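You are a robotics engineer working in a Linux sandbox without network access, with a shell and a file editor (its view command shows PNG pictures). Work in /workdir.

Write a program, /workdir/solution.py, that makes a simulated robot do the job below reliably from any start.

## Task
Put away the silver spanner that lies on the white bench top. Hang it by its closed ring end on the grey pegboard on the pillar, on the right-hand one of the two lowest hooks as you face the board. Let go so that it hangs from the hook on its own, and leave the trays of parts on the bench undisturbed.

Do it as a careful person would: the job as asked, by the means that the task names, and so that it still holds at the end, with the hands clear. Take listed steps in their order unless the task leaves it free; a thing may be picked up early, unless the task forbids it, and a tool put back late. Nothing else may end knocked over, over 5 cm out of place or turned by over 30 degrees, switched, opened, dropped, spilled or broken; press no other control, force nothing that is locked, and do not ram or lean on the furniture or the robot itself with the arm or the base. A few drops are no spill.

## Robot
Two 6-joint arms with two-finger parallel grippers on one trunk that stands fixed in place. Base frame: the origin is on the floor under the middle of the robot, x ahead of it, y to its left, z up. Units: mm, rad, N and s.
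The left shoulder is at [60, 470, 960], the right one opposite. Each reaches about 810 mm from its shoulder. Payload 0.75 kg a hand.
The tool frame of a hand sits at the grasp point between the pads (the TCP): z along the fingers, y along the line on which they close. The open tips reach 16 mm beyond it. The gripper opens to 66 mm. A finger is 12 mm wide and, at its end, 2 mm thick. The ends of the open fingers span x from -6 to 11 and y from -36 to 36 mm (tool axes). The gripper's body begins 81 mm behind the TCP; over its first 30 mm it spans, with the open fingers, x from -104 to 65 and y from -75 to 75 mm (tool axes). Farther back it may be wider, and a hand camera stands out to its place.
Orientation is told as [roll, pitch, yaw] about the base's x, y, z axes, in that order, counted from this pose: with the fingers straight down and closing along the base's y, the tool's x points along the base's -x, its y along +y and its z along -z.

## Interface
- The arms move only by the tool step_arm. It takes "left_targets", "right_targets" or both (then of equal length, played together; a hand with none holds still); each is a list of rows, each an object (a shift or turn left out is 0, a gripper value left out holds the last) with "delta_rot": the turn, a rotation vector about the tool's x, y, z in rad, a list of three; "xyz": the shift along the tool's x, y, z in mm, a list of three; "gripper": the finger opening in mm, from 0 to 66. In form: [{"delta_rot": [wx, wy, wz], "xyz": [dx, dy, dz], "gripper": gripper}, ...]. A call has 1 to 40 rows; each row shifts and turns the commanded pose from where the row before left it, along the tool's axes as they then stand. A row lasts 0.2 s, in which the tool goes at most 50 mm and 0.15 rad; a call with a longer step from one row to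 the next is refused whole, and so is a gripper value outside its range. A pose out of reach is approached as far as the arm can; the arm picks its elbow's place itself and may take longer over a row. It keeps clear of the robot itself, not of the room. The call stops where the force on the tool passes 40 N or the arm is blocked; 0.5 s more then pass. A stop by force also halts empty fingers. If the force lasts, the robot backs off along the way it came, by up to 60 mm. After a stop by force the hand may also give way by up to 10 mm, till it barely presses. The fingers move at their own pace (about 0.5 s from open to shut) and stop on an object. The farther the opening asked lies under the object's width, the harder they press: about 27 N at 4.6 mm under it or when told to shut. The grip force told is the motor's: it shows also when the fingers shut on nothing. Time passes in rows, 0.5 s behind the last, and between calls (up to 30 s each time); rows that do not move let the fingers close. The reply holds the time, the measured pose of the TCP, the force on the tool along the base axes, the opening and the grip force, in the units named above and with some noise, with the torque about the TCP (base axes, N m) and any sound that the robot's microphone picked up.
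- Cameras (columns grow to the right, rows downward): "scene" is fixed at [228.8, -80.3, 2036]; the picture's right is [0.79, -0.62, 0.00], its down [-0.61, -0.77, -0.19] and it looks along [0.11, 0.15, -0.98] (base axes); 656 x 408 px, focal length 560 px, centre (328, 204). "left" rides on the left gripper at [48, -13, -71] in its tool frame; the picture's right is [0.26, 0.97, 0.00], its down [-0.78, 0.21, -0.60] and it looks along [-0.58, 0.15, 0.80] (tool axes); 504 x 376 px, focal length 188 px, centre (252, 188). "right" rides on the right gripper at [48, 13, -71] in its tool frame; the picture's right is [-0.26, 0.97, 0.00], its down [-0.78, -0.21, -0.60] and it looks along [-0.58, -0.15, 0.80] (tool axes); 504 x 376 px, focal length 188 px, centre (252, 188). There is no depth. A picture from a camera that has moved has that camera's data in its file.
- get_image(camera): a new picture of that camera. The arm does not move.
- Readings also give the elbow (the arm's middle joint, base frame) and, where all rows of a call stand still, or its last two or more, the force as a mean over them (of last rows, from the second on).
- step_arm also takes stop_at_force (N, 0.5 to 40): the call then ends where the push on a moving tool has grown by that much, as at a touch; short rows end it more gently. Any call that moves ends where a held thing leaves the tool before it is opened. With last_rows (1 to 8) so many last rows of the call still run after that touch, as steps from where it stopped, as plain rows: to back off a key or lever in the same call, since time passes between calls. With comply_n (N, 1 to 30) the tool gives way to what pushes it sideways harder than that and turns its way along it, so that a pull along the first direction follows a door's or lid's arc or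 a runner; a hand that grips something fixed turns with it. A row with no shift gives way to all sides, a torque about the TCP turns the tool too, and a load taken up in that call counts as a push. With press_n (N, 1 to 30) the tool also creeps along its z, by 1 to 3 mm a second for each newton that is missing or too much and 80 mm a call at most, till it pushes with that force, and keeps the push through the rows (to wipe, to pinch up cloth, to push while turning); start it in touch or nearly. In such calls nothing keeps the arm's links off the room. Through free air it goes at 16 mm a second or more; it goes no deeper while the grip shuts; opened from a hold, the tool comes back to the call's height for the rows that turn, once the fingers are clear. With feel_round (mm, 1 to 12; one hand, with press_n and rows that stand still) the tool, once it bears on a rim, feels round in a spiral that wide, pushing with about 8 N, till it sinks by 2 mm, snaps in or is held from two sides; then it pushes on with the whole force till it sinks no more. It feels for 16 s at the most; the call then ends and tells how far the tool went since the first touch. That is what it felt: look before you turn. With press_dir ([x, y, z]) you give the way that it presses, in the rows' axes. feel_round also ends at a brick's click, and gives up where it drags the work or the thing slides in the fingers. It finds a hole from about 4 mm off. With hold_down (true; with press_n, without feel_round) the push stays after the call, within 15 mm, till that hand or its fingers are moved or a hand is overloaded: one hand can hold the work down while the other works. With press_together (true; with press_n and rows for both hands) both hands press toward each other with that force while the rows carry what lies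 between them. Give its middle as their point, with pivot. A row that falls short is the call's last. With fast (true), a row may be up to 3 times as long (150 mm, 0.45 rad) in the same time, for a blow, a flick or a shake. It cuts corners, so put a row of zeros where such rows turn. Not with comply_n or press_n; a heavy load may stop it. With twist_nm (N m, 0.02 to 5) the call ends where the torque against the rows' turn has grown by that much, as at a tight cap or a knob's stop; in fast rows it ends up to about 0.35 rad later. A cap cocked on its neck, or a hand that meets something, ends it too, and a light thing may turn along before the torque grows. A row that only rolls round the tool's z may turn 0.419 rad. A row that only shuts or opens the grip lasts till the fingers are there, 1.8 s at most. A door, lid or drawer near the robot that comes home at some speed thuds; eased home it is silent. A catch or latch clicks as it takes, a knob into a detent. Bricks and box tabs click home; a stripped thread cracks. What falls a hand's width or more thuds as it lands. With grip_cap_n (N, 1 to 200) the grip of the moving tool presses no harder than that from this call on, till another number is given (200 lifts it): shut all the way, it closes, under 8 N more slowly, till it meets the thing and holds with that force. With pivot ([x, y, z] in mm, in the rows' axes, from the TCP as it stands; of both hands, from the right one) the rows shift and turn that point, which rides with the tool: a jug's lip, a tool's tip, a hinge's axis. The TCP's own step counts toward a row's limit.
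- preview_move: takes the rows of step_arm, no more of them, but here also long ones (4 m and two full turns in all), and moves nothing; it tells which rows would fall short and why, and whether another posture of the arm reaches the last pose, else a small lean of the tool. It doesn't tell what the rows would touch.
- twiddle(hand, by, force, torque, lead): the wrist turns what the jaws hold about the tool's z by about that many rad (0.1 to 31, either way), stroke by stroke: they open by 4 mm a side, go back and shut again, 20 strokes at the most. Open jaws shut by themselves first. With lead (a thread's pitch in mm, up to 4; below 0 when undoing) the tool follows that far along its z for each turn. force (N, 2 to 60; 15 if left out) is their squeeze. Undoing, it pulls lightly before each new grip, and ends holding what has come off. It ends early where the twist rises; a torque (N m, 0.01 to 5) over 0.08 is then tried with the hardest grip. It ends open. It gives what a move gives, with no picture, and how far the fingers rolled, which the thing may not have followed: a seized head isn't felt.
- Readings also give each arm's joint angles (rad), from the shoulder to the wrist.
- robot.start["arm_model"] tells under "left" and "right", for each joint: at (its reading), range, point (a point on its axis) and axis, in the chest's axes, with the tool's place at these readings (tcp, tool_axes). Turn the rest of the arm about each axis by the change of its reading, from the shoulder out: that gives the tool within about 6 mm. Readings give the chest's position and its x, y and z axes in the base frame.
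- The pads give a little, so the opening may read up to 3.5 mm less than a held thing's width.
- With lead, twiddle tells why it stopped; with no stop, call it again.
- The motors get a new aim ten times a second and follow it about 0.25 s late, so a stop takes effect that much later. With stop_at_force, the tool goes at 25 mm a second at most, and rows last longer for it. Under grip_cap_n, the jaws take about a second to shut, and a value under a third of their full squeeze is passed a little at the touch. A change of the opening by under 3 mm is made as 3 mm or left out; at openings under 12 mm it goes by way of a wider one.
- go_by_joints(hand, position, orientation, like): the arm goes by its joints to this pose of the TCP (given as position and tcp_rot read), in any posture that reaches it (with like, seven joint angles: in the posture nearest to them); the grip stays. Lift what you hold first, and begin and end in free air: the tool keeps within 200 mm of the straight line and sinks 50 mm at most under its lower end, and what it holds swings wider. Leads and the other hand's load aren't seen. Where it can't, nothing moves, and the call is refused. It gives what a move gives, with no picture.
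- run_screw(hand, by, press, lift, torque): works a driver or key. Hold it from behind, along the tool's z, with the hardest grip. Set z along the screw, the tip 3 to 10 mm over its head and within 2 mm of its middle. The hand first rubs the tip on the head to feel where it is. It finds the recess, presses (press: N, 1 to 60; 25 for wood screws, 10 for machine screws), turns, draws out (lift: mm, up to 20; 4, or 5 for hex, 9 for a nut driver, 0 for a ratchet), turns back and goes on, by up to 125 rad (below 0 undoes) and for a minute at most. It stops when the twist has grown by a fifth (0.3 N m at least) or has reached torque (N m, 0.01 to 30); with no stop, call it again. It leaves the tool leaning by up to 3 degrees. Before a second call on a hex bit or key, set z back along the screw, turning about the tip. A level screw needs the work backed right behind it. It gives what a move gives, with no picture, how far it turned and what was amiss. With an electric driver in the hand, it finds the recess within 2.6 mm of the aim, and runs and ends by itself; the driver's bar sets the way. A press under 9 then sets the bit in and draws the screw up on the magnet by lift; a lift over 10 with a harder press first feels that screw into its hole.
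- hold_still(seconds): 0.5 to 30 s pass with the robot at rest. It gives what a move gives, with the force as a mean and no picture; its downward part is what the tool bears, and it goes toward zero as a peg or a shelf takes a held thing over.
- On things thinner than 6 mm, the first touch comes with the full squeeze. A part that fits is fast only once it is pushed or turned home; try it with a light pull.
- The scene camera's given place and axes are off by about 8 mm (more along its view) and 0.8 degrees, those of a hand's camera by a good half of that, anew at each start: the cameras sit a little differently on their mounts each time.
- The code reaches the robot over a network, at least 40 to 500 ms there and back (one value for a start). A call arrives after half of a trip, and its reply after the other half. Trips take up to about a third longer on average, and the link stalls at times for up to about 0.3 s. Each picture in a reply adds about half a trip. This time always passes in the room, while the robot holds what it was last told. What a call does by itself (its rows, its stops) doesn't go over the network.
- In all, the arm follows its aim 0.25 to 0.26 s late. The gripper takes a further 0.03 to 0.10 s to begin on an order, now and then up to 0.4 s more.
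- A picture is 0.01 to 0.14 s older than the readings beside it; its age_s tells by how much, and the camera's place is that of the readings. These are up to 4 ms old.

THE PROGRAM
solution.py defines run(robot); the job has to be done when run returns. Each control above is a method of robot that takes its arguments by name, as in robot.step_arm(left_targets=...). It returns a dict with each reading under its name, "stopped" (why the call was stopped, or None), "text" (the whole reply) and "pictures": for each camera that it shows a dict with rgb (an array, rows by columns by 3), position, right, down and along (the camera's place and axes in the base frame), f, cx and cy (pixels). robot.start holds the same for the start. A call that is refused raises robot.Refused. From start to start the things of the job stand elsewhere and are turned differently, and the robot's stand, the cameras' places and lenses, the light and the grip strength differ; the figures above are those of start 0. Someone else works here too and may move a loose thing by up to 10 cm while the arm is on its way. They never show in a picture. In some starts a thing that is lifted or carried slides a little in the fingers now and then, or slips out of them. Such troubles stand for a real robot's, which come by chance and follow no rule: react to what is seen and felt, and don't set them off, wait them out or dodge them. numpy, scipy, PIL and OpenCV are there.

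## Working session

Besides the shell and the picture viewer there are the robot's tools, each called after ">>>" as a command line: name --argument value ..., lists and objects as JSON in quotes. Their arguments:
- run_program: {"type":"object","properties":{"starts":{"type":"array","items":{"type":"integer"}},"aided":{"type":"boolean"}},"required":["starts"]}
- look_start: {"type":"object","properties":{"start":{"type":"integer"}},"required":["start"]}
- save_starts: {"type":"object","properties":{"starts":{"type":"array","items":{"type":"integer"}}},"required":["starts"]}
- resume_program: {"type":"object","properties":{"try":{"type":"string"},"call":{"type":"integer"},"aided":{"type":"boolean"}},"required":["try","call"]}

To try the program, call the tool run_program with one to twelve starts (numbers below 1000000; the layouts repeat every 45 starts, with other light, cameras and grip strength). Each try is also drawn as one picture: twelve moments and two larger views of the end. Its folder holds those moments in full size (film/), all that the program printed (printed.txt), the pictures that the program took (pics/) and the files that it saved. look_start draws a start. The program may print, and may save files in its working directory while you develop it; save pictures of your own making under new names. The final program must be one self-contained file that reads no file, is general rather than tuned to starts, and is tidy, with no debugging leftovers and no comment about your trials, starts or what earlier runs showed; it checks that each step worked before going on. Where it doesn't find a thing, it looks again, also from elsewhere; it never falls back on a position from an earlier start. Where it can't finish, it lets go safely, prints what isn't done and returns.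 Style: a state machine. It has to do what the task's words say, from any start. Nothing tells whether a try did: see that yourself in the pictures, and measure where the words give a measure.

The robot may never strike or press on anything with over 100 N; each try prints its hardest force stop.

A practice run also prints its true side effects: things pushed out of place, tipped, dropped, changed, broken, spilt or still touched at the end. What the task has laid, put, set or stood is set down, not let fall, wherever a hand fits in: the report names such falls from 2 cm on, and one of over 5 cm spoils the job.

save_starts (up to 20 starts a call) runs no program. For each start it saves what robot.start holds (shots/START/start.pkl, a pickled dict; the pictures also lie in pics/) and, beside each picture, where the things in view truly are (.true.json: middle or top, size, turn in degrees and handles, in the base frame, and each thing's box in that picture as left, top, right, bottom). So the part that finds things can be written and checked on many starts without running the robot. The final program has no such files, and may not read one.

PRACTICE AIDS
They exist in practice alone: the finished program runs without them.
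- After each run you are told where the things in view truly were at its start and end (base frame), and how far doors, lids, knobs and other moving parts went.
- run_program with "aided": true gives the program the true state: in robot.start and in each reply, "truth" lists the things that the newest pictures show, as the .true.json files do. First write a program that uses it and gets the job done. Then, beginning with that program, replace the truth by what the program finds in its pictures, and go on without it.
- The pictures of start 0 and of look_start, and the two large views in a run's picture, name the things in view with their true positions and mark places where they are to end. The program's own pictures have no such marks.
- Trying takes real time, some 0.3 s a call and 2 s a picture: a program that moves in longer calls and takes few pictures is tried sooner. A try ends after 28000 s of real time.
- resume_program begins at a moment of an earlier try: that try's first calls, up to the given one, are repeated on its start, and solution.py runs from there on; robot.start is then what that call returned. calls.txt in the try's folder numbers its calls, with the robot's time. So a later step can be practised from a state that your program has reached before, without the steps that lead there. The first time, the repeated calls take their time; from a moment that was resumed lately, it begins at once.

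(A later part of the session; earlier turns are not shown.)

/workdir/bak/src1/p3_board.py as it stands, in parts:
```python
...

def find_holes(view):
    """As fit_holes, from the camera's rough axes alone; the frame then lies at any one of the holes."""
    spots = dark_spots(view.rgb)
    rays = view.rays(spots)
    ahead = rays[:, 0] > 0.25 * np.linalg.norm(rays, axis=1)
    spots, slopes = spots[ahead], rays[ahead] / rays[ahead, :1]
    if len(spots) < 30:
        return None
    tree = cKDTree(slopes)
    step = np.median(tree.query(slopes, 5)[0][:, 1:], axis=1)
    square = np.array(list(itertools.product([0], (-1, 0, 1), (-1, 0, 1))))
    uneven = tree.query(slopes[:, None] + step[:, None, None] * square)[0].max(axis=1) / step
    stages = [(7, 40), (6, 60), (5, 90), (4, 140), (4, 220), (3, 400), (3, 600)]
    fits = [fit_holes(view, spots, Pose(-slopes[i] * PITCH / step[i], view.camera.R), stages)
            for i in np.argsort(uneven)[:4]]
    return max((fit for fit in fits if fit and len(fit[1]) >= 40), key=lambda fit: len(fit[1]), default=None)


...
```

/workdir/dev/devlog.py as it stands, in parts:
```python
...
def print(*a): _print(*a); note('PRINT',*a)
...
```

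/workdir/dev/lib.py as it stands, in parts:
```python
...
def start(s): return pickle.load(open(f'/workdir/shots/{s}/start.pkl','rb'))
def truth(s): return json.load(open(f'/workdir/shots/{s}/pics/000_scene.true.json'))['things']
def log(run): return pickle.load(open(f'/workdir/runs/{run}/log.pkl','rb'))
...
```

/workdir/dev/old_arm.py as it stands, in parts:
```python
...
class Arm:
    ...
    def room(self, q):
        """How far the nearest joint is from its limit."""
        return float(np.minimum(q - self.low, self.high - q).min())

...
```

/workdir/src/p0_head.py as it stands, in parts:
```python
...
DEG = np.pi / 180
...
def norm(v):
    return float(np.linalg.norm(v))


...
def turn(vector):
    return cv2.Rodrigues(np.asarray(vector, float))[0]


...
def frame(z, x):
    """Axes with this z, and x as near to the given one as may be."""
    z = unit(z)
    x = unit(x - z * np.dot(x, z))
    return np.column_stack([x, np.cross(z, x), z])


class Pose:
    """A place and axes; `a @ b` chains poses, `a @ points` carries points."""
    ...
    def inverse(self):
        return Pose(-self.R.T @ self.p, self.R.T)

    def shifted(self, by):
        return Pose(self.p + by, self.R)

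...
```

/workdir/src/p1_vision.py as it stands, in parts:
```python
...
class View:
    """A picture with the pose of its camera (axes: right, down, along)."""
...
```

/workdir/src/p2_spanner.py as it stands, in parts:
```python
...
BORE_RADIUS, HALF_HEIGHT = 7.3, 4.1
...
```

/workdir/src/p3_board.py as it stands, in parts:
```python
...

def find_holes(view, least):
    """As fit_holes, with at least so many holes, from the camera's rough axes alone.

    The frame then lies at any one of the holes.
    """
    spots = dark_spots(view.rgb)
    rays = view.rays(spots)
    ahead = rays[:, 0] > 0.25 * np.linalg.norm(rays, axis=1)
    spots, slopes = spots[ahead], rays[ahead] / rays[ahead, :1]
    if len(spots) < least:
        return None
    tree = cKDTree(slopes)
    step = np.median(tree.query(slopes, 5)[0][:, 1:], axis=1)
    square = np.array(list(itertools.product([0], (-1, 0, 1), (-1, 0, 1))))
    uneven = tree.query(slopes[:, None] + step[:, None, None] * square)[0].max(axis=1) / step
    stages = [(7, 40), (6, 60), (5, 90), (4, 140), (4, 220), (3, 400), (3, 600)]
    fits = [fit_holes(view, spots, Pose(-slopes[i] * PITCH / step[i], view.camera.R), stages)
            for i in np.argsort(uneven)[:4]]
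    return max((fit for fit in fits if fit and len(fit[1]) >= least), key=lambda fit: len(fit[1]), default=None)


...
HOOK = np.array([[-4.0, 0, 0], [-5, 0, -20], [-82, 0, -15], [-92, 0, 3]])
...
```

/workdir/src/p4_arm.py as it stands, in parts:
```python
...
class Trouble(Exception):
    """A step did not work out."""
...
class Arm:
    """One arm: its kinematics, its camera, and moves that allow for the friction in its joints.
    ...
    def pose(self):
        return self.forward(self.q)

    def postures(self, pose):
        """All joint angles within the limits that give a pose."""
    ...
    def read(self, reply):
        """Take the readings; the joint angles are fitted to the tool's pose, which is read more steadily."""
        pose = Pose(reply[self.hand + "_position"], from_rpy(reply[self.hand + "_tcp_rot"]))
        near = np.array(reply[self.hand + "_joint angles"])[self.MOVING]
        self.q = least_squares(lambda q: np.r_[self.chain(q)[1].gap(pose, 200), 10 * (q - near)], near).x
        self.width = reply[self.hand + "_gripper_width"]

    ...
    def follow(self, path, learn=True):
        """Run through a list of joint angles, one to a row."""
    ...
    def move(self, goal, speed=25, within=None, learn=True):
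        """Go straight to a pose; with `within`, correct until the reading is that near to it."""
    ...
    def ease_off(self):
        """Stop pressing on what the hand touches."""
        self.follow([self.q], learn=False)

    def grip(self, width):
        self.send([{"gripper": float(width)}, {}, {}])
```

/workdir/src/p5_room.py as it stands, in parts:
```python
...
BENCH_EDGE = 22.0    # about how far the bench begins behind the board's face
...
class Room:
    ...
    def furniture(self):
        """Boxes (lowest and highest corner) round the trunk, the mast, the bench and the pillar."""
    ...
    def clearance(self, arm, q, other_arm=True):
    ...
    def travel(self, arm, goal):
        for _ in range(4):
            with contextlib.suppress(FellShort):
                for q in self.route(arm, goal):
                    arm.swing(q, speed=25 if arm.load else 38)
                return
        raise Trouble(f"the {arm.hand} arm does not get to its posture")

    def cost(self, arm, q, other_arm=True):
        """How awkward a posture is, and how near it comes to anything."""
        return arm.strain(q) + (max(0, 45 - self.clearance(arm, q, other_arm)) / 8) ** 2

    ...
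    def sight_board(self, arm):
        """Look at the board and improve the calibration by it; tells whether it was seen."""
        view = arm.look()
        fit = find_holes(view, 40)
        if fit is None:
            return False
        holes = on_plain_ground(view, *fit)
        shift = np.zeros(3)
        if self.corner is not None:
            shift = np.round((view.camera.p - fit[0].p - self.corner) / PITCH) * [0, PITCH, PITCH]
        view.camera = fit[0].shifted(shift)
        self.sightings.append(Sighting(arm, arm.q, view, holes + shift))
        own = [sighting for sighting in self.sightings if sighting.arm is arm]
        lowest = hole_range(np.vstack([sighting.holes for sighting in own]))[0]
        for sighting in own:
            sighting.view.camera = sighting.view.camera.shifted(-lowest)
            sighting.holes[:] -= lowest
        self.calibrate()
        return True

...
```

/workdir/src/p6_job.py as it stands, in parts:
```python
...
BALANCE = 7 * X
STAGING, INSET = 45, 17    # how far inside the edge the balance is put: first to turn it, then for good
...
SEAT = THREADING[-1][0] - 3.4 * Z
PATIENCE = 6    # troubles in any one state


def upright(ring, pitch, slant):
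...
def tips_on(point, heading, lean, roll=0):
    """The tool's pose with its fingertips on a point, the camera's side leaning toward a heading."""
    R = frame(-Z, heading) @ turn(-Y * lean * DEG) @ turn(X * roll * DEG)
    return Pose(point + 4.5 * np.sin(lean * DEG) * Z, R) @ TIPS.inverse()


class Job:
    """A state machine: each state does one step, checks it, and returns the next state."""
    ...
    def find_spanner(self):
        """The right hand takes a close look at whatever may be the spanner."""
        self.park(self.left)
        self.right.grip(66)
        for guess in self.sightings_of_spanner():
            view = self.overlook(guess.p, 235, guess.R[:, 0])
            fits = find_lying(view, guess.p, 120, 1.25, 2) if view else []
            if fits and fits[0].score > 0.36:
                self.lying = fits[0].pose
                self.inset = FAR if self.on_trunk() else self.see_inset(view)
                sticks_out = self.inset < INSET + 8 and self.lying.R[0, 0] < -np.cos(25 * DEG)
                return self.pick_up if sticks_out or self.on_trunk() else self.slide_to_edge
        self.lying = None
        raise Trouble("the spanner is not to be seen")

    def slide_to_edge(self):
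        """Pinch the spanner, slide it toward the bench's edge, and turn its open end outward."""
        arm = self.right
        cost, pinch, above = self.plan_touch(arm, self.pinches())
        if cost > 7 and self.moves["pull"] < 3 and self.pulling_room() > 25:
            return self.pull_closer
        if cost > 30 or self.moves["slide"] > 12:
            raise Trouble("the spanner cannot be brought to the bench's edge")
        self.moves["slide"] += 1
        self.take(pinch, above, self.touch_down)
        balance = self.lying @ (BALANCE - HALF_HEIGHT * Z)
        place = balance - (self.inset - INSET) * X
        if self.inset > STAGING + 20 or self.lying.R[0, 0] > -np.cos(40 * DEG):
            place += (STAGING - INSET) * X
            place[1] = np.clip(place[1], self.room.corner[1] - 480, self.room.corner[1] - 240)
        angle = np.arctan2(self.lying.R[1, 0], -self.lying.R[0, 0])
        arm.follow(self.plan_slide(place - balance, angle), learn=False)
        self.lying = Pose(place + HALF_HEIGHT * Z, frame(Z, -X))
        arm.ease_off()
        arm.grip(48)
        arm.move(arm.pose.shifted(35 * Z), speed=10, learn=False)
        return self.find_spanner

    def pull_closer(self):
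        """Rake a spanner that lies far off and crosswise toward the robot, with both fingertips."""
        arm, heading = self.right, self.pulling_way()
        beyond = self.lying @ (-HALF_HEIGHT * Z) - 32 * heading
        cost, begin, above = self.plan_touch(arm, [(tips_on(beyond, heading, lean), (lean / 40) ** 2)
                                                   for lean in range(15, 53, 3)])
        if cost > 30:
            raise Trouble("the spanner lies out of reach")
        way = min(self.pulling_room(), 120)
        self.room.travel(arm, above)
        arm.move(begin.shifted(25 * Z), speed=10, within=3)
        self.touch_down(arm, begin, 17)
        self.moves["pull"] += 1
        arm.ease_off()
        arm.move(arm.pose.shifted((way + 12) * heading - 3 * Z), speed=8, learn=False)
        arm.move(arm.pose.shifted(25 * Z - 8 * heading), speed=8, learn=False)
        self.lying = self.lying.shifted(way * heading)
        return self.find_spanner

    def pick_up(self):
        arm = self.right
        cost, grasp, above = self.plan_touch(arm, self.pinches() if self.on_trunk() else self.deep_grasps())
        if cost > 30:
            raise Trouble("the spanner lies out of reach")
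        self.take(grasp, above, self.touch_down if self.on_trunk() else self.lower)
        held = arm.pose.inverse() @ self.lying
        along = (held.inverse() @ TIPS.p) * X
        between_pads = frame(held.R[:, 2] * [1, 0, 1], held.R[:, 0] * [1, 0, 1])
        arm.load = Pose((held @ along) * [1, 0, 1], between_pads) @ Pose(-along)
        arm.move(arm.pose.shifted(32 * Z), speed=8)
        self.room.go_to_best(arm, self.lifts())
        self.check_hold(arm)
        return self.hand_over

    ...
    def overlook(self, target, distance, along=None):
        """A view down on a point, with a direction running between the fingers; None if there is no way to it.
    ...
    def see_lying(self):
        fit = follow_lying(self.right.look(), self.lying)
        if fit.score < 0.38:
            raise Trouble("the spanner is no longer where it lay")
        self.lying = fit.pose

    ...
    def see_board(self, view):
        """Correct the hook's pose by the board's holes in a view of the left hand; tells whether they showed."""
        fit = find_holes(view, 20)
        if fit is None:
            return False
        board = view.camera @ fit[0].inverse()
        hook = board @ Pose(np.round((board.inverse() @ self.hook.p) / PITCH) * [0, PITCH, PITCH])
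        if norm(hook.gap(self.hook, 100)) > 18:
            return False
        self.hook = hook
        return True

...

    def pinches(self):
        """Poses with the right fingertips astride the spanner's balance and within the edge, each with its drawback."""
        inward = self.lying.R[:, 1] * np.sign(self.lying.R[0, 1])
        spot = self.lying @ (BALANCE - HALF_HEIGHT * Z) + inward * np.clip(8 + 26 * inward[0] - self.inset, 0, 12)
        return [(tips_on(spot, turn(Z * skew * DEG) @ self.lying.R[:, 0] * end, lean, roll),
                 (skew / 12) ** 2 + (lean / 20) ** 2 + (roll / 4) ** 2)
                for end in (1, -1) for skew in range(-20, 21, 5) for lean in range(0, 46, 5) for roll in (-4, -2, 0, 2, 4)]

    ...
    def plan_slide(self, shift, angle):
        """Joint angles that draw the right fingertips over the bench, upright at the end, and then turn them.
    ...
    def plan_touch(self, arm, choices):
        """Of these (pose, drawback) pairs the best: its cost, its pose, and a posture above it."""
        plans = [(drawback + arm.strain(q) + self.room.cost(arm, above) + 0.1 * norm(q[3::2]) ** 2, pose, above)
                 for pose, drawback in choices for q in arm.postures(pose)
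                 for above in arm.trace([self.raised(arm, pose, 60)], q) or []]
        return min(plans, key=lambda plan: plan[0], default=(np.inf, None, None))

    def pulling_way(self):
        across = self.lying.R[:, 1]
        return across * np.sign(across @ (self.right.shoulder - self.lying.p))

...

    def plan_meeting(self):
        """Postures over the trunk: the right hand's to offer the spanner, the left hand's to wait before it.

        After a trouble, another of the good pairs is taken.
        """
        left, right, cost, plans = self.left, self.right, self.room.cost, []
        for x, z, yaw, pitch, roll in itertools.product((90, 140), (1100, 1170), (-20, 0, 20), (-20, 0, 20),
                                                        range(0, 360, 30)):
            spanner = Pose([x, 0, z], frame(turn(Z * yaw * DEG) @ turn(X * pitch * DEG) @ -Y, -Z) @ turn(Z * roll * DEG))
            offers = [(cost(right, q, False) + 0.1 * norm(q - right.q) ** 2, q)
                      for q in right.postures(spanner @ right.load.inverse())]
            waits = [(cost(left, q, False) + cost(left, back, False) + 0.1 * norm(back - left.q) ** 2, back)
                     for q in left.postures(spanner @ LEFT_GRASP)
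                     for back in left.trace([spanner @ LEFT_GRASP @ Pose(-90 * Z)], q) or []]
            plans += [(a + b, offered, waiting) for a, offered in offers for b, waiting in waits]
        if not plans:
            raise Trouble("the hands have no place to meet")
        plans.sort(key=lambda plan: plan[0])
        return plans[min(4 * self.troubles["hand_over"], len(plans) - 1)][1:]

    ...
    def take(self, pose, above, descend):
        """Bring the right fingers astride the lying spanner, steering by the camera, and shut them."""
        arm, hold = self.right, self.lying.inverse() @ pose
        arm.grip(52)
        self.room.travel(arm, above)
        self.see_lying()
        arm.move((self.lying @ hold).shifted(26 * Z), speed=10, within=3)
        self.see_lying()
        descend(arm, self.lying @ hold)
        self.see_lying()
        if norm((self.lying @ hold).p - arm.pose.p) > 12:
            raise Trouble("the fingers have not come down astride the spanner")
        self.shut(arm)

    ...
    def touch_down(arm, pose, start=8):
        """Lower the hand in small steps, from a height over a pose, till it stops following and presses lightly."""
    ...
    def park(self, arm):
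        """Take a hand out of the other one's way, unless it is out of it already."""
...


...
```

View /workdir/v/m.png

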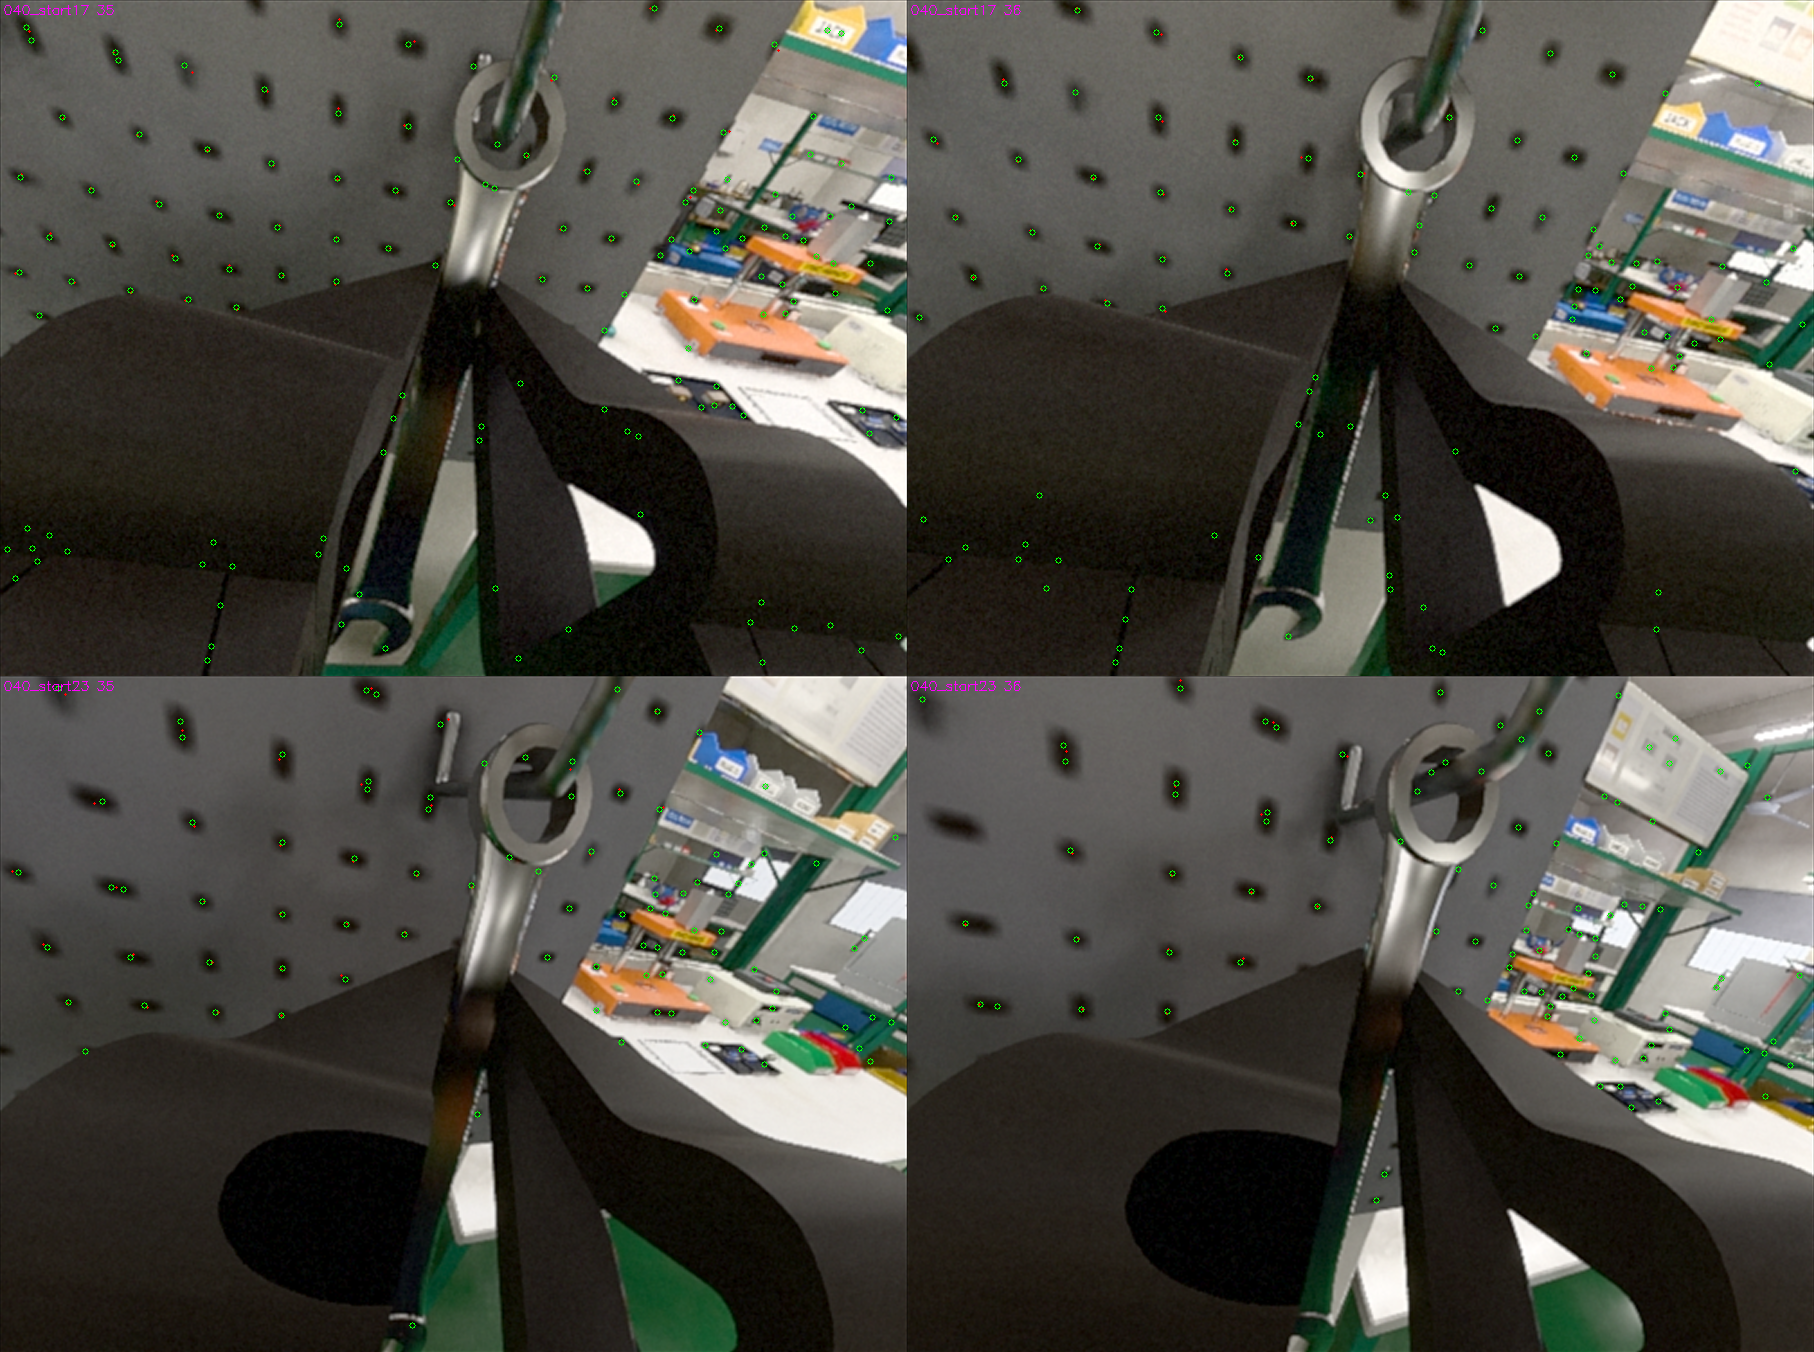

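```bash
cd /workdir && python3 - <<'E'
exec(open('/workdir/dev/lib.py').read())
import os
for d in sorted(glob.glob('runs/040*')):
    run=d[5:]; out=[]; prev=None
    for i,e in enumerate(log(run)):
        if e['tag'] not in('thread','lower_on_rod','check_hanging'): continue
        v=View(e['pic'],Pose(*e['cam'])); f=find_holes(v,15)
        if f is None: out.append('-'); continue
        board=v.camera@f[0].inverse()
        if prev is None: T={t['name']:t for t in truth(int(run.split('start')[1]))}; h=T['bottom right pegboard hook']['top']; prev=Pose([h[0]+54,h[1],1241.5])
        hook=board@Pose(np.round((board.inverse()@prev.p)/25)*[0,25,25]); j=norm(hook@HOOK[2]-prev@HOOK[2]); 
        out.append(f'{len(np.unique(f[1],axis=0))}:{j:.1f}')
        if len(f[1])>35: prev=hook
    print(run,*out)
E
```

```text
040_start0 108:6.0 112:0.9 101:0.5 102:0.5 103:0.4 102:0.4 102:1.3 100:0.4 98:0.8 91:2.1 79:0.5 78:1.5 69:0.4 61:0.4 61:0.3 101:1.2
040_start11 105:3.4 103:1.8 94:0.8 91:0.5 90:0.3 93:0.3 82:0.3 87:0.8 81:0.6 73:0.9 59:0.7 58:0.5 44:0.7 43:0.3 80:1.6
040_start14 101:4.6 101:1.1 93:0.9 92:0.4 87:0.8 83:0.2 80:1.3 75:1.0 62:1.2 49:0.6 38:1.1 29:4.4 38:3.0 77:1.3
040_start15 101:2.4 93:1.2 100:1.1 89:0.4 91:0.7 86:0.8 82:0.4 80:0.5 68:0.7 60:0.9 56:0.9 33:3.2 39:3.0 74:2.3
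040_start16 92:2.4 92:0.4 95:0.5 87:0.9 81:0.2 81:0.8 68:1.1 52:1.0 44:1.7 42:0.7 34:2.2 33:1.3 34:3.4 72:2.8
040_start17 93:3.1 91:0.6 87:0.2 94:0.5 91:0.8 89:1.0 78:0.5 71:0.8 52:1.2 48:1.8 25:6.6 83:1.2
040_start19 99:6.9 96:1.4 99:0.4 96:1.2 94:0.6 87:0.9 91:1.1 87:2.0 80:1.4 63:1.2 60:1.0 51:1.6 45:1.0 49:1.3 81:2.3
040_start22 92:5.0 89:0.5 85:0.8 78:0.4 82:0.3 80:0.6 69:0.9 57:1.4 47:0.6 38:1.8 34:0.6 31:2.0 35:1.7 77:2.0
040_start23 101:2.5 93:1.1 87:0.6 83:0.8 81:1.2 78:0.9 66:1.2 57:1.0 44:0.3 34:1.8 18:9.0 63:2.3
040_start24 89:2.3 91:0.7 93:0.6 85:0.6 82:0.1 86:1.0 74:1.3 64:2.9 49:2.2 44:1.2 38:1.7 38:1.5 32:0.5 79:2.6
040_start25 92:4.4 86:1.2 83:0.7 79:0.4 73:0.4 77:0.2 67:0.5 57:1.3 46:1.0 39:2.8 38:2.5 28:4.8 27:5.1 78:2.0
040_start27 111:5.2 102:0.4 101:0.9 99:1.1 99:0.5 99:0.4 100:0.5 94:1.2 91:1.1 81:0.9 72:0.4 61:0.6 54:1.3 49:0.9 48:0.4 82:1.9
```

```bash
cd /workdir && python3 - <<'E'
p='src/p3_board.py'; s=open(p).read()
s=s.replace('''def find_holes(view, least):
    """As fit_holes, with at least so many holes, from the camera's rough axes alone.
''','''def find_holes(view, least=40):
    """As fit_holes, with at least so many holes, from the camera's rough axes alone.
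''')
open(p,'w').write(s)
for p in('src/p5_room.py','src/p6_job.py'):
    s=open(p).read(); s=s.replace("find_holes(view, 40)","find_holes(view)").replace("find_holes(view, 20)","find_holes(view)"); open(p,'w').write(s)
E
cat > dev/t21.py <<'E'
# offline: bring the spanner to the edge and lift it, with a perfect arm, from displaced places
exec(open('dev/lib.py').read())
from multiprocessing import Pool
class Rb: Refused=KeyError
ST={}
def fake_follow(self,path,learn=True):
    self.q=path[-1]
    if ST.get('hold') is not None: ST['sp']=self.pose@ST['hold']
def fake_grip(self,w):
    self.width=max(w,13)
    ST['hold']=self.pose.inverse()@ST['sp'] if w==0 else None
    if w: ST['sp']=Pose([*ST['sp'].p[:2],804],frame(Z,ST['sp'].R[:,0]))
Arm.settle=lambda s:None; Arm.follow=fake_follow; Arm.grip=fake_grip; Arm.look=lambda s:1
Job.see_lying=lambda s:None
Job.touch_down=staticmethod(lambda arm,pose,start=8: arm.move(pose))
def case(k):
    rng=np.random.default_rng(k); s=k%30
    rb=Rb(); rb.start=START; J=Job(rb); room=J.room; out=[]
    T={t['name']:t for t in truth(s)}; h=T['bottom right pegboard hook']['top']; sp=T['spanner']
    room.corner=corner=np.array([h[0]+54,h[1]-75,1016.5]); room.boxes=room.furniture()
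    while 1:
        a=rng.uniform(0,2*np.pi); p=np.array(sp['centre'])+rng.uniform(30,100)*np.array([np.cos(a),np.sin(a),0]); P=Pose(p,turn(Z*(sp['yaw']+rng.normal()*8)*DEG))
        ends=P@np.outer([-87,87],X)
        if p[0]>h[0]+72+25 and ends[:,0].max()<h[0]+335 and ends[:,1].max()<h[1]-130: break
    ST.update(sp=P,hold=None)
    J.right.offsets=rng.normal(size=6)*[.5,.5,.5,2,1,2]*DEG
    try:
        J.park(J.left)
        for n in range(12):
            J.lying=ST['sp']
            if J.overlook(J.lying.p,235,J.lying.R[:,0]) is None: raise Trouble('no view')
            J.inset=(J.lying@BALANCE)[0]-h[0]-72; out.append(f'{J.inset:.0f}/{np.degrees(np.arctan2(J.lying.R[1,0],J.lying.R[0,0])):.0f}')
            if J.inset < INSET + 8 and J.lying.R[0, 0] < -np.cos(25 * DEG):
                J.pick_up(); out.append(f'lift{J.right.pose.p[0]-h[0]-72:.0f}c{room.cost(J.right,J.right.q):.0f}'); break
            nxt=J.slide_to_edge()
            if nxt==J.pull_closer: out.append('P'); J.pull_closer(); ST['sp']=J.lying
        else: out.append('LOOP')
    except Trouble as e: out.append('TROUBLE '+str(e))
    return f'{k} s{s} h{h[:2]} {p.round()[:2]} '+' '.join(out)
START=start(0)
if __name__=='__main__':
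    a=list(map(int,sys.argv[1:]))
    with Pool(8) as P:
        for r in P.imap(case,range(a[0]) if len(a)==1 else a): print(r,flush=True)
E
nproc; OMP_NUM_THREADS=1 timeout 560 python3 dev/t21.py 180 > v/t21.txt; grep -c lift v/t21.txt; grep -v lift v/t21.txt; head -12 v/t21.txt
```

```text
2
175
18 s18 h[379.0, 191.0] [519. -31.] 62/147 TROUBLE the right arm cannot slide the spanner from where it lies
19 s19 h[379.0, 141.0] [623. -72.] 175/66 P TROUBLE the spanner lies out of reach
88 s28 h[429.0, 141.0] [ 728. -214.] 227/83 P TROUBLE the spanner lies out of reach
133 s13 h[479.0, 91.0] [ 754. -272.] 204/80 P TROUBLE the spanner lies out of reach
164 s14 h[429.0, 91.0] [ 694. -127.] 196/-62 P TROUBLE the spanner lies out of reach
0 s0 h[429.0, 141.0] [ 561. -229.] 67/-15 44/180 17/180 lift59c0
1 s1 h[429.0, 91.0] [ 628. -419.] 121/-148 45/180 17/180 lift59c0
2 s2 h[379.0, 191.0] [ 531. -122.] 81/82 44/-180 17/-180 lift59c0
3 s3 h[429.0, 141.0] [ 691. -317.] 193/60 43/-175 17/180 lift59c0
4 s4 h[429.0, 141.0] [ 648. -286.] 140/164 45/180 17/180 lift59c0
5 s5 h[379.0, 141.0] [ 684. -303.] 234/83 P 115/83 45/-180 17/-180 lift59c0
6 s6 h[429.0, 41.0] [ 575. -325.] 69/132 45/-180 17/-180 lift59c0
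7 s7 h[429.0, 91.0] [ 546. -354.] 39/150 17/180 lift59c0
8 s8 h[429.0, 41.0] [ 568. -220.] 65/105 44/-179 17/-180 lift59c0
9 s9 h[429.0, 141.0] [ 636. -404.] 131/-126 46/180 17/180 lift59c0
10 s10 h[379.0, 91.0] [ 667. -258.] 217/-79 P 99/-79 45/180 17/-180 lift59c0
11 s11 h[379.0, 141.0] [ 562. -150.] 118/11 44/180 17/180 lift59c0
```

```bash
cd /workdir && cat > dev/t22.py <<'E'
exec(open('dev/lib.py').read())
class Rb: Refused=KeyError
rb=Rb(); rb.start=start(0); J=Job(rb); room=J.room; R=J.right
print(R.upper,R.fore,R.reach)
J.left.q=np.array([1.5,0,1.5,0,1.5,0])*[0,1,1,1,1,1]
for h,p,yaw in (([379,141],[623,-72],66),([429,141],[728,-214],83),([479,91],[754,-272],80),([429,91],[694,-127],-62),([429,91],[735,-201],96),([429,141],[745,-150],100),([379,191],[680,-40],120)):
    room.corner=corner=np.array([h[0]+54,h[1]-75,1016.5]); room.boxes=room.furniture()
    J.lying=Pose([*p,804],turn(Z*yaw*DEG)); J.inset=p[0]-h[0]-72
    c,g,ab=J.plan_touch(R,J.pinches()); print(p,yaw,'pinch',round(c,1), g and R.postures(g)[0].round(2))
    hd=J.pulling_way(); end=J.lying.R[:,0]*np.sign(J.lying.R[:,0]@(R.shoulder-J.lying.p))
    for off in (0,25,50):
        for gap in (32,20):
          b=J.lying@(-HALF_HEIGHT*Z)-gap*hd+off*end
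          c,g,ab=J.plan_touch(R,[(tips_on(b,turn(Z*sk*DEG)@hd,l),(l/40)**2+(sk/20)**2) for l in range(15,53,3) for sk in(-20,-10,0,10,20)])
          print('    rake',off,gap,round(c,1),g and (R.postures(g)[0].round(2),round(room.clearance(R,ab)),round(np.degrees(np.arccos(-g.R[2,2])))))
E
python3 dev/t22.py
```

```text
[ 59.49   0.   299.98] 300.03749765654294 199.7036554497689
[623, -72] 66 pinch 8.5 [ 0.56  0.95  1.06  0.51  0.41 -0.7 ]
    rake 0 32 25.7 (array([ 0.75,  1.13,  0.74, -0.91,  0.8 ,  1.32]), 44, 51)
    rake 0 20 20.5 (array([ 0.77,  1.11,  0.8 , -0.94,  0.8 ,  1.37]), 39, 51)
    rake 25 32 7.7 (array([ 0.73,  1.02,  0.97, -1.01,  0.72,  1.45]), 59, 51)
    rake 25 20 6.2 (array([ 0.75,  1.  ,  1.02, -1.03,  0.72,  1.49]), 59, 51)
    rake 50 32 3.4 (array([ 0.7 ,  0.94,  1.12, -0.98,  0.67,  1.44]), 59, 48)
    rake 50 20 3.1 (array([ 0.71,  0.92,  1.11, -0.89,  0.7 ,  1.36]), 60, 45)
[728, -214] 83 pinch inf None
    rake 0 32 24.0 (array([ 0.38,  1.12,  0.78, -0.32,  0.38,  0.4 ]), 33, 51)
    rake 0 20 12.9 (array([ 0.39,  1.06,  0.89, -0.4 ,  0.33,  0.48]), 41, 51)
    rake 25 32 13.8 (array([ 0.34,  1.06,  0.9 , -0.29,  0.31,  0.35]), 35, 51)
    rake 25 20 8.2 (array([ 0.35,  1.01,  1.  , -0.37,  0.27,  0.44]), 44, 51)
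    rake 50 32 8.3 (array([ 0.35,  1.03,  0.95, -0.68,  0.37,  0.84]), 41, 51)
    rake 50 20 4.7 (array([ 0.36,  0.99,  1.04, -0.78,  0.34,  0.95]), 50, 51)
[754, -272] 80 pinch inf None
    rake 0 32 30.1 (array([ 0.28,  1.15,  0.7 , -0.22,  0.41,  0.27]), 53, 51)
    rake 0 20 17.0 (array([ 0.29,  1.09,  0.83, -0.27,  0.35,  0.33]), 59, 51)
    rake 25 32 17.2 (array([ 0.24,  1.09,  0.83, -0.16,  0.34,  0.2 ]), 57, 51)
    rake 25 20 10.6 (array([ 0.25,  1.04,  0.94, -0.22,  0.28,  0.26]), 59, 51)
    rake 50 32 11.2 (array([ 0.2 ,  1.04,  0.92, -0.08,  0.28,  0.1 ]), 59, 51)
    rake 50 20 6.7 (array([ 0.26,  1.02,  0.98, -0.66,  0.34,  0.8 ]), 59, 51)
[694, -127] -62 pinch inf None
    rake 0 32 31.7 (array([ 0.5 ,  1.16,  0.68, -0.02,  0.41,  0.02]), 54, 51)
    rake 0 20 16.4 (array([ 0.5 ,  1.09,  0.83, -0.02,  0.33,  0.03]), 59, 51)
    rake 25 32 32.3 (array([ 0.46,  1.16,  0.68,  0.07,  0.41, -0.08]), 45, 51)
    rake 25 20 16.7 (array([ 0.45,  1.09,  0.82,  0.08,  0.34, -0.1 ]), 54, 51)
    rake 50 32 36.0 (array([ 0.41,  1.17,  0.66,  0.14,  0.42, -0.18]), 36, 51)
    rake 50 20 17.9 (array([ 0.41,  1.1 ,  0.81,  0.18,  0.35, -0.22]), 44, 51)
[735, -201] 96 pinch inf None
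    rake 0 32 inf None
    rake 0 20 24.4 (array([ 0.4 ,  1.13,  0.76, -0.25,  0.38,  0.31]), 35, 51)
    rake 25 32 35.2 (array([ 0.35,  1.16,  0.7 , -0.14,  0.4 ,  0.18]), 27, 51)
    rake 25 20 18.0 (array([ 0.36,  1.09,  0.84, -0.18,  0.33,  0.22]), 33, 51)
    rake 50 32 27.8 (array([ 0.31,  1.12,  0.77, -0.07,  0.36,  0.08]), 26, 51)
    rake 50 20 14.8 (array([ 0.31,  1.06,  0.89, -0.09,  0.3 ,  0.11]), 32, 51)
[745, -150] 100 pinch inf None
    rake 0 32 inf None
    rake 0 20 inf None
    rake 25 32 inf None
    rake 25 20 inf None
    rake 50 32 inf None
    rake 50 20 inf None
[680, -40] 120 pinch inf None
    rake 0 32 inf None
    rake 0 20 inf None
    rake 25 32 inf None
    rake 25 20 inf None
    rake 50 32 inf None
    rake 50 20 inf None
```

```bash
cd /workdir && python3 - <<'E'
p='src/p6_job.py'; s=open(p).read()
a=s.index('    def slide_to_edge('); b=s.index('    def pick_up(')
s=s[:a]+'''    def slide_to_edge(self):
        """Pinch the spanner, slide it toward the bench's edge, and turn its open end outward."""
        arm = self.right
        cost, pinch, above = self.plan_touch(arm, self.pinches())
        if cost > 7 and self.moves["pull"] < 4 and self.plan_touch(arm, self.rakes())[0] < min(cost, UNFIT):
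            return self.pull_closer
        if cost > UNFIT or self.moves["slide"] > 12:
            raise Trouble("the spanner cannot be brought to the bench's edge")
        self.moves["slide"] += 1
        self.take(pinch, above, self.touch_down)
        shift, angle = self.way_to_edge()
        if norm(shift) > 50 or abs(angle) > 40 * DEG:
            shift += (STAGING - INSET) * X
        arm.follow(self.plan_slide(shift, angle), learn=False)
        self.lying = Pose(self.lying.p + shift, frame(Z, -X))
        arm.ease_off()
        arm.grip(48)
        arm.move(arm.pose.shifted(35 * Z), speed=10, learn=False)
        return self.find_spanner

    def pull_closer(self):
        """Rake a spanner that lies far off and crosswise toward the robot, with both fingertips."""
        arm, (heading, way) = self.right, self.way_to_pull()
        _, begin, above = self.plan_touch(arm, self.rakes())
        self.moves["pull"] += 1
        self.room.travel(arm, above)
        self.see_lying()
        arm.move(begin.shifted(25 * Z), speed=10, within=3)
        self.touch_down(arm, begin, 17)
        arm.ease_off()
        arm.move(arm.pose.shifted((way + 12) * heading - 3 * Z), speed=8, learn=False)
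        arm.move(arm.pose.shifted(25 * Z - 8 * heading), speed=8, learn=False)
        self.lying = self.lying.shifted(way * heading)
        return self.find_spanner

'''.replace("        self.see_lying()\n        arm.move(begin","        arm.move(begin")+s[b:]
s=s.replace('''                sticks_out = self.inset < INSET + 8 and self.lying.R[0, 0] < -np.cos(25 * DEG)
''','''                shift, angle = self.way_to_edge()
                sticks_out = shift[0] > -8 and abs(shift[1]) < 30 and abs(angle) < 25 * DEG
''')
a=s.index('    def pulling_way('); b=s.index('    def plan_meeting(')
s=s[:a]+s[b:]
s=s.replace('''    def pinches(self):''','''    def way_to_edge(self):
        """The shift and turn that bring the spanner to the bench's edge, clear of the pillar and in easy reach."""
        (x, y, _), shoulder, now = self.room.corner, self.right.shoulder, (self.lying @ BALANCE)[1]
        reach = np.sqrt(max(535 ** 2 - (x + BENCH_EDGE + STAGING - shoulder[0]) ** 2, 80 ** 2))
        then = min(max(now, y - 480), y - 240, shoulder[1] + reach)
        return np.array([INSET - self.inset, then - now, 0]), np.arctan2(self.lying.R[1, 0], -self.lying.R[0, 0])

    def way_to_pull(self):
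        """The way across the spanner toward the robot, and how far it can go so and still lie well within the edge."""
        across = self.lying.R[:, 1] * np.sign(self.lying.R[:, 1] @ (self.right.shoulder - self.lying.p))
        return across, min((self.inset - STAGING - 30 * abs(self.lying.R[0, 0])) / max(-across[0], 0.2), 120)

    def rakes(self):
        """Poses with the right fingertips beyond the spanner, each with its drawback; none if it has no room."""
        heading, way = self.way_to_pull()
        return [(tips_on(self.lying @ [along, 0, -HALF_HEIGHT] - beyond * heading, turn(Z * skew * DEG) @ heading, lean),
                 (lean / 40) ** 2 + (skew / 12) ** 2 + (along / 25) ** 2 + 60 / beyond - 2)
                for along in range(-50, 51, 25) for beyond in (32, 20) for skew in (-20, -10, 0, 10, 20)
                for lean in range(15, 53, 6) if way > 25]

    def pinches(self):''')
s=s.replace('''        if cost > 30:
            raise Trouble("the spanner lies out of reach")
        self.take(grasp''','''        if cost > UNFIT:
            raise Trouble("the spanner lies out of reach")
        self.take(grasp''')
s=s.replace('''PATIENCE = 6    # troubles in any one state
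''','''PATIENCE = 6    # troubles in any one state
UNFIT = 30      # the cost from which a posture is too awkward to try
''')
open(p,'w').write(s)
s=open('dev/t21.py').read()
s=s.replace("if J.inset < INSET + 8 and J.lying.R[0, 0] < -np.cos(25 * DEG):","shift,angle=J.way_to_edge()\n            if shift[0] > -8 and abs(shift[1]) < 30 and abs(angle) < 25 * DEG:").replace("Pool(8)","Pool(2)")
s=s.replace("h=T['bottom right pegboard hook']['top']; sp=T['spanner']","h=T['bottom right pegboard hook']['top']; sp=T['spanner']\n    if k>=180:\n        d=np.array([rng.choice([-50,0,50]),rng.choice([-50,0,50]),0]); d[0]=min(d[0],479-h[0]); d[1]=min(d[1],191-h[1]); h=(h+d).tolist(); sp['centre']=sp['centre']+d*[.5,.5,0]+[d[0]/2,0,0]; sp['yaw']=rng.uniform(-180,180)")
open('dev/t21.py','w').write(s)
E
OMP_NUM_THREADS=1 timeout 570 python3 dev/t21.py 260 > v/t21.txt; grep -c lift v/t21.txt; grep -v lift v/t21.txt; grep "^18 \|^19 \|^88 \|^133 \|^164 " v/t21.txt; grep -v "lift59c0" v/t21.txt | grep lift | head
```

```text
258
164 s14 h[429.0, 91.0] [ 694. -127.] 196/-62 P TROUBLE the right arm cannot go straight to [ 587. -184.  814.]
194 s14 h[479.0, 141.0] [690. -62.] 133/141 TROUBLE the spanner cannot be brought to the bench's edge
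18 s18 h[379.0, 191.0] [519. -31.] 62/147 44/172 17/-180 lift59c0
19 s19 h[379.0, 141.0] [623. -72.] 175/66 43/-173 17/180 lift59c0
88 s28 h[429.0, 141.0] [ 728. -214.] 227/83 P 108/83 43/-177 17/-180 lift59c0
133 s13 h[479.0, 91.0] [ 754. -272.] 204/80 P 86/80 43/-177 17/180 lift59c0
164 s14 h[429.0, 91.0] [ 694. -127.] 196/-62 P TROUBLE the right arm cannot go straight to [ 587. -184.  814.]
```

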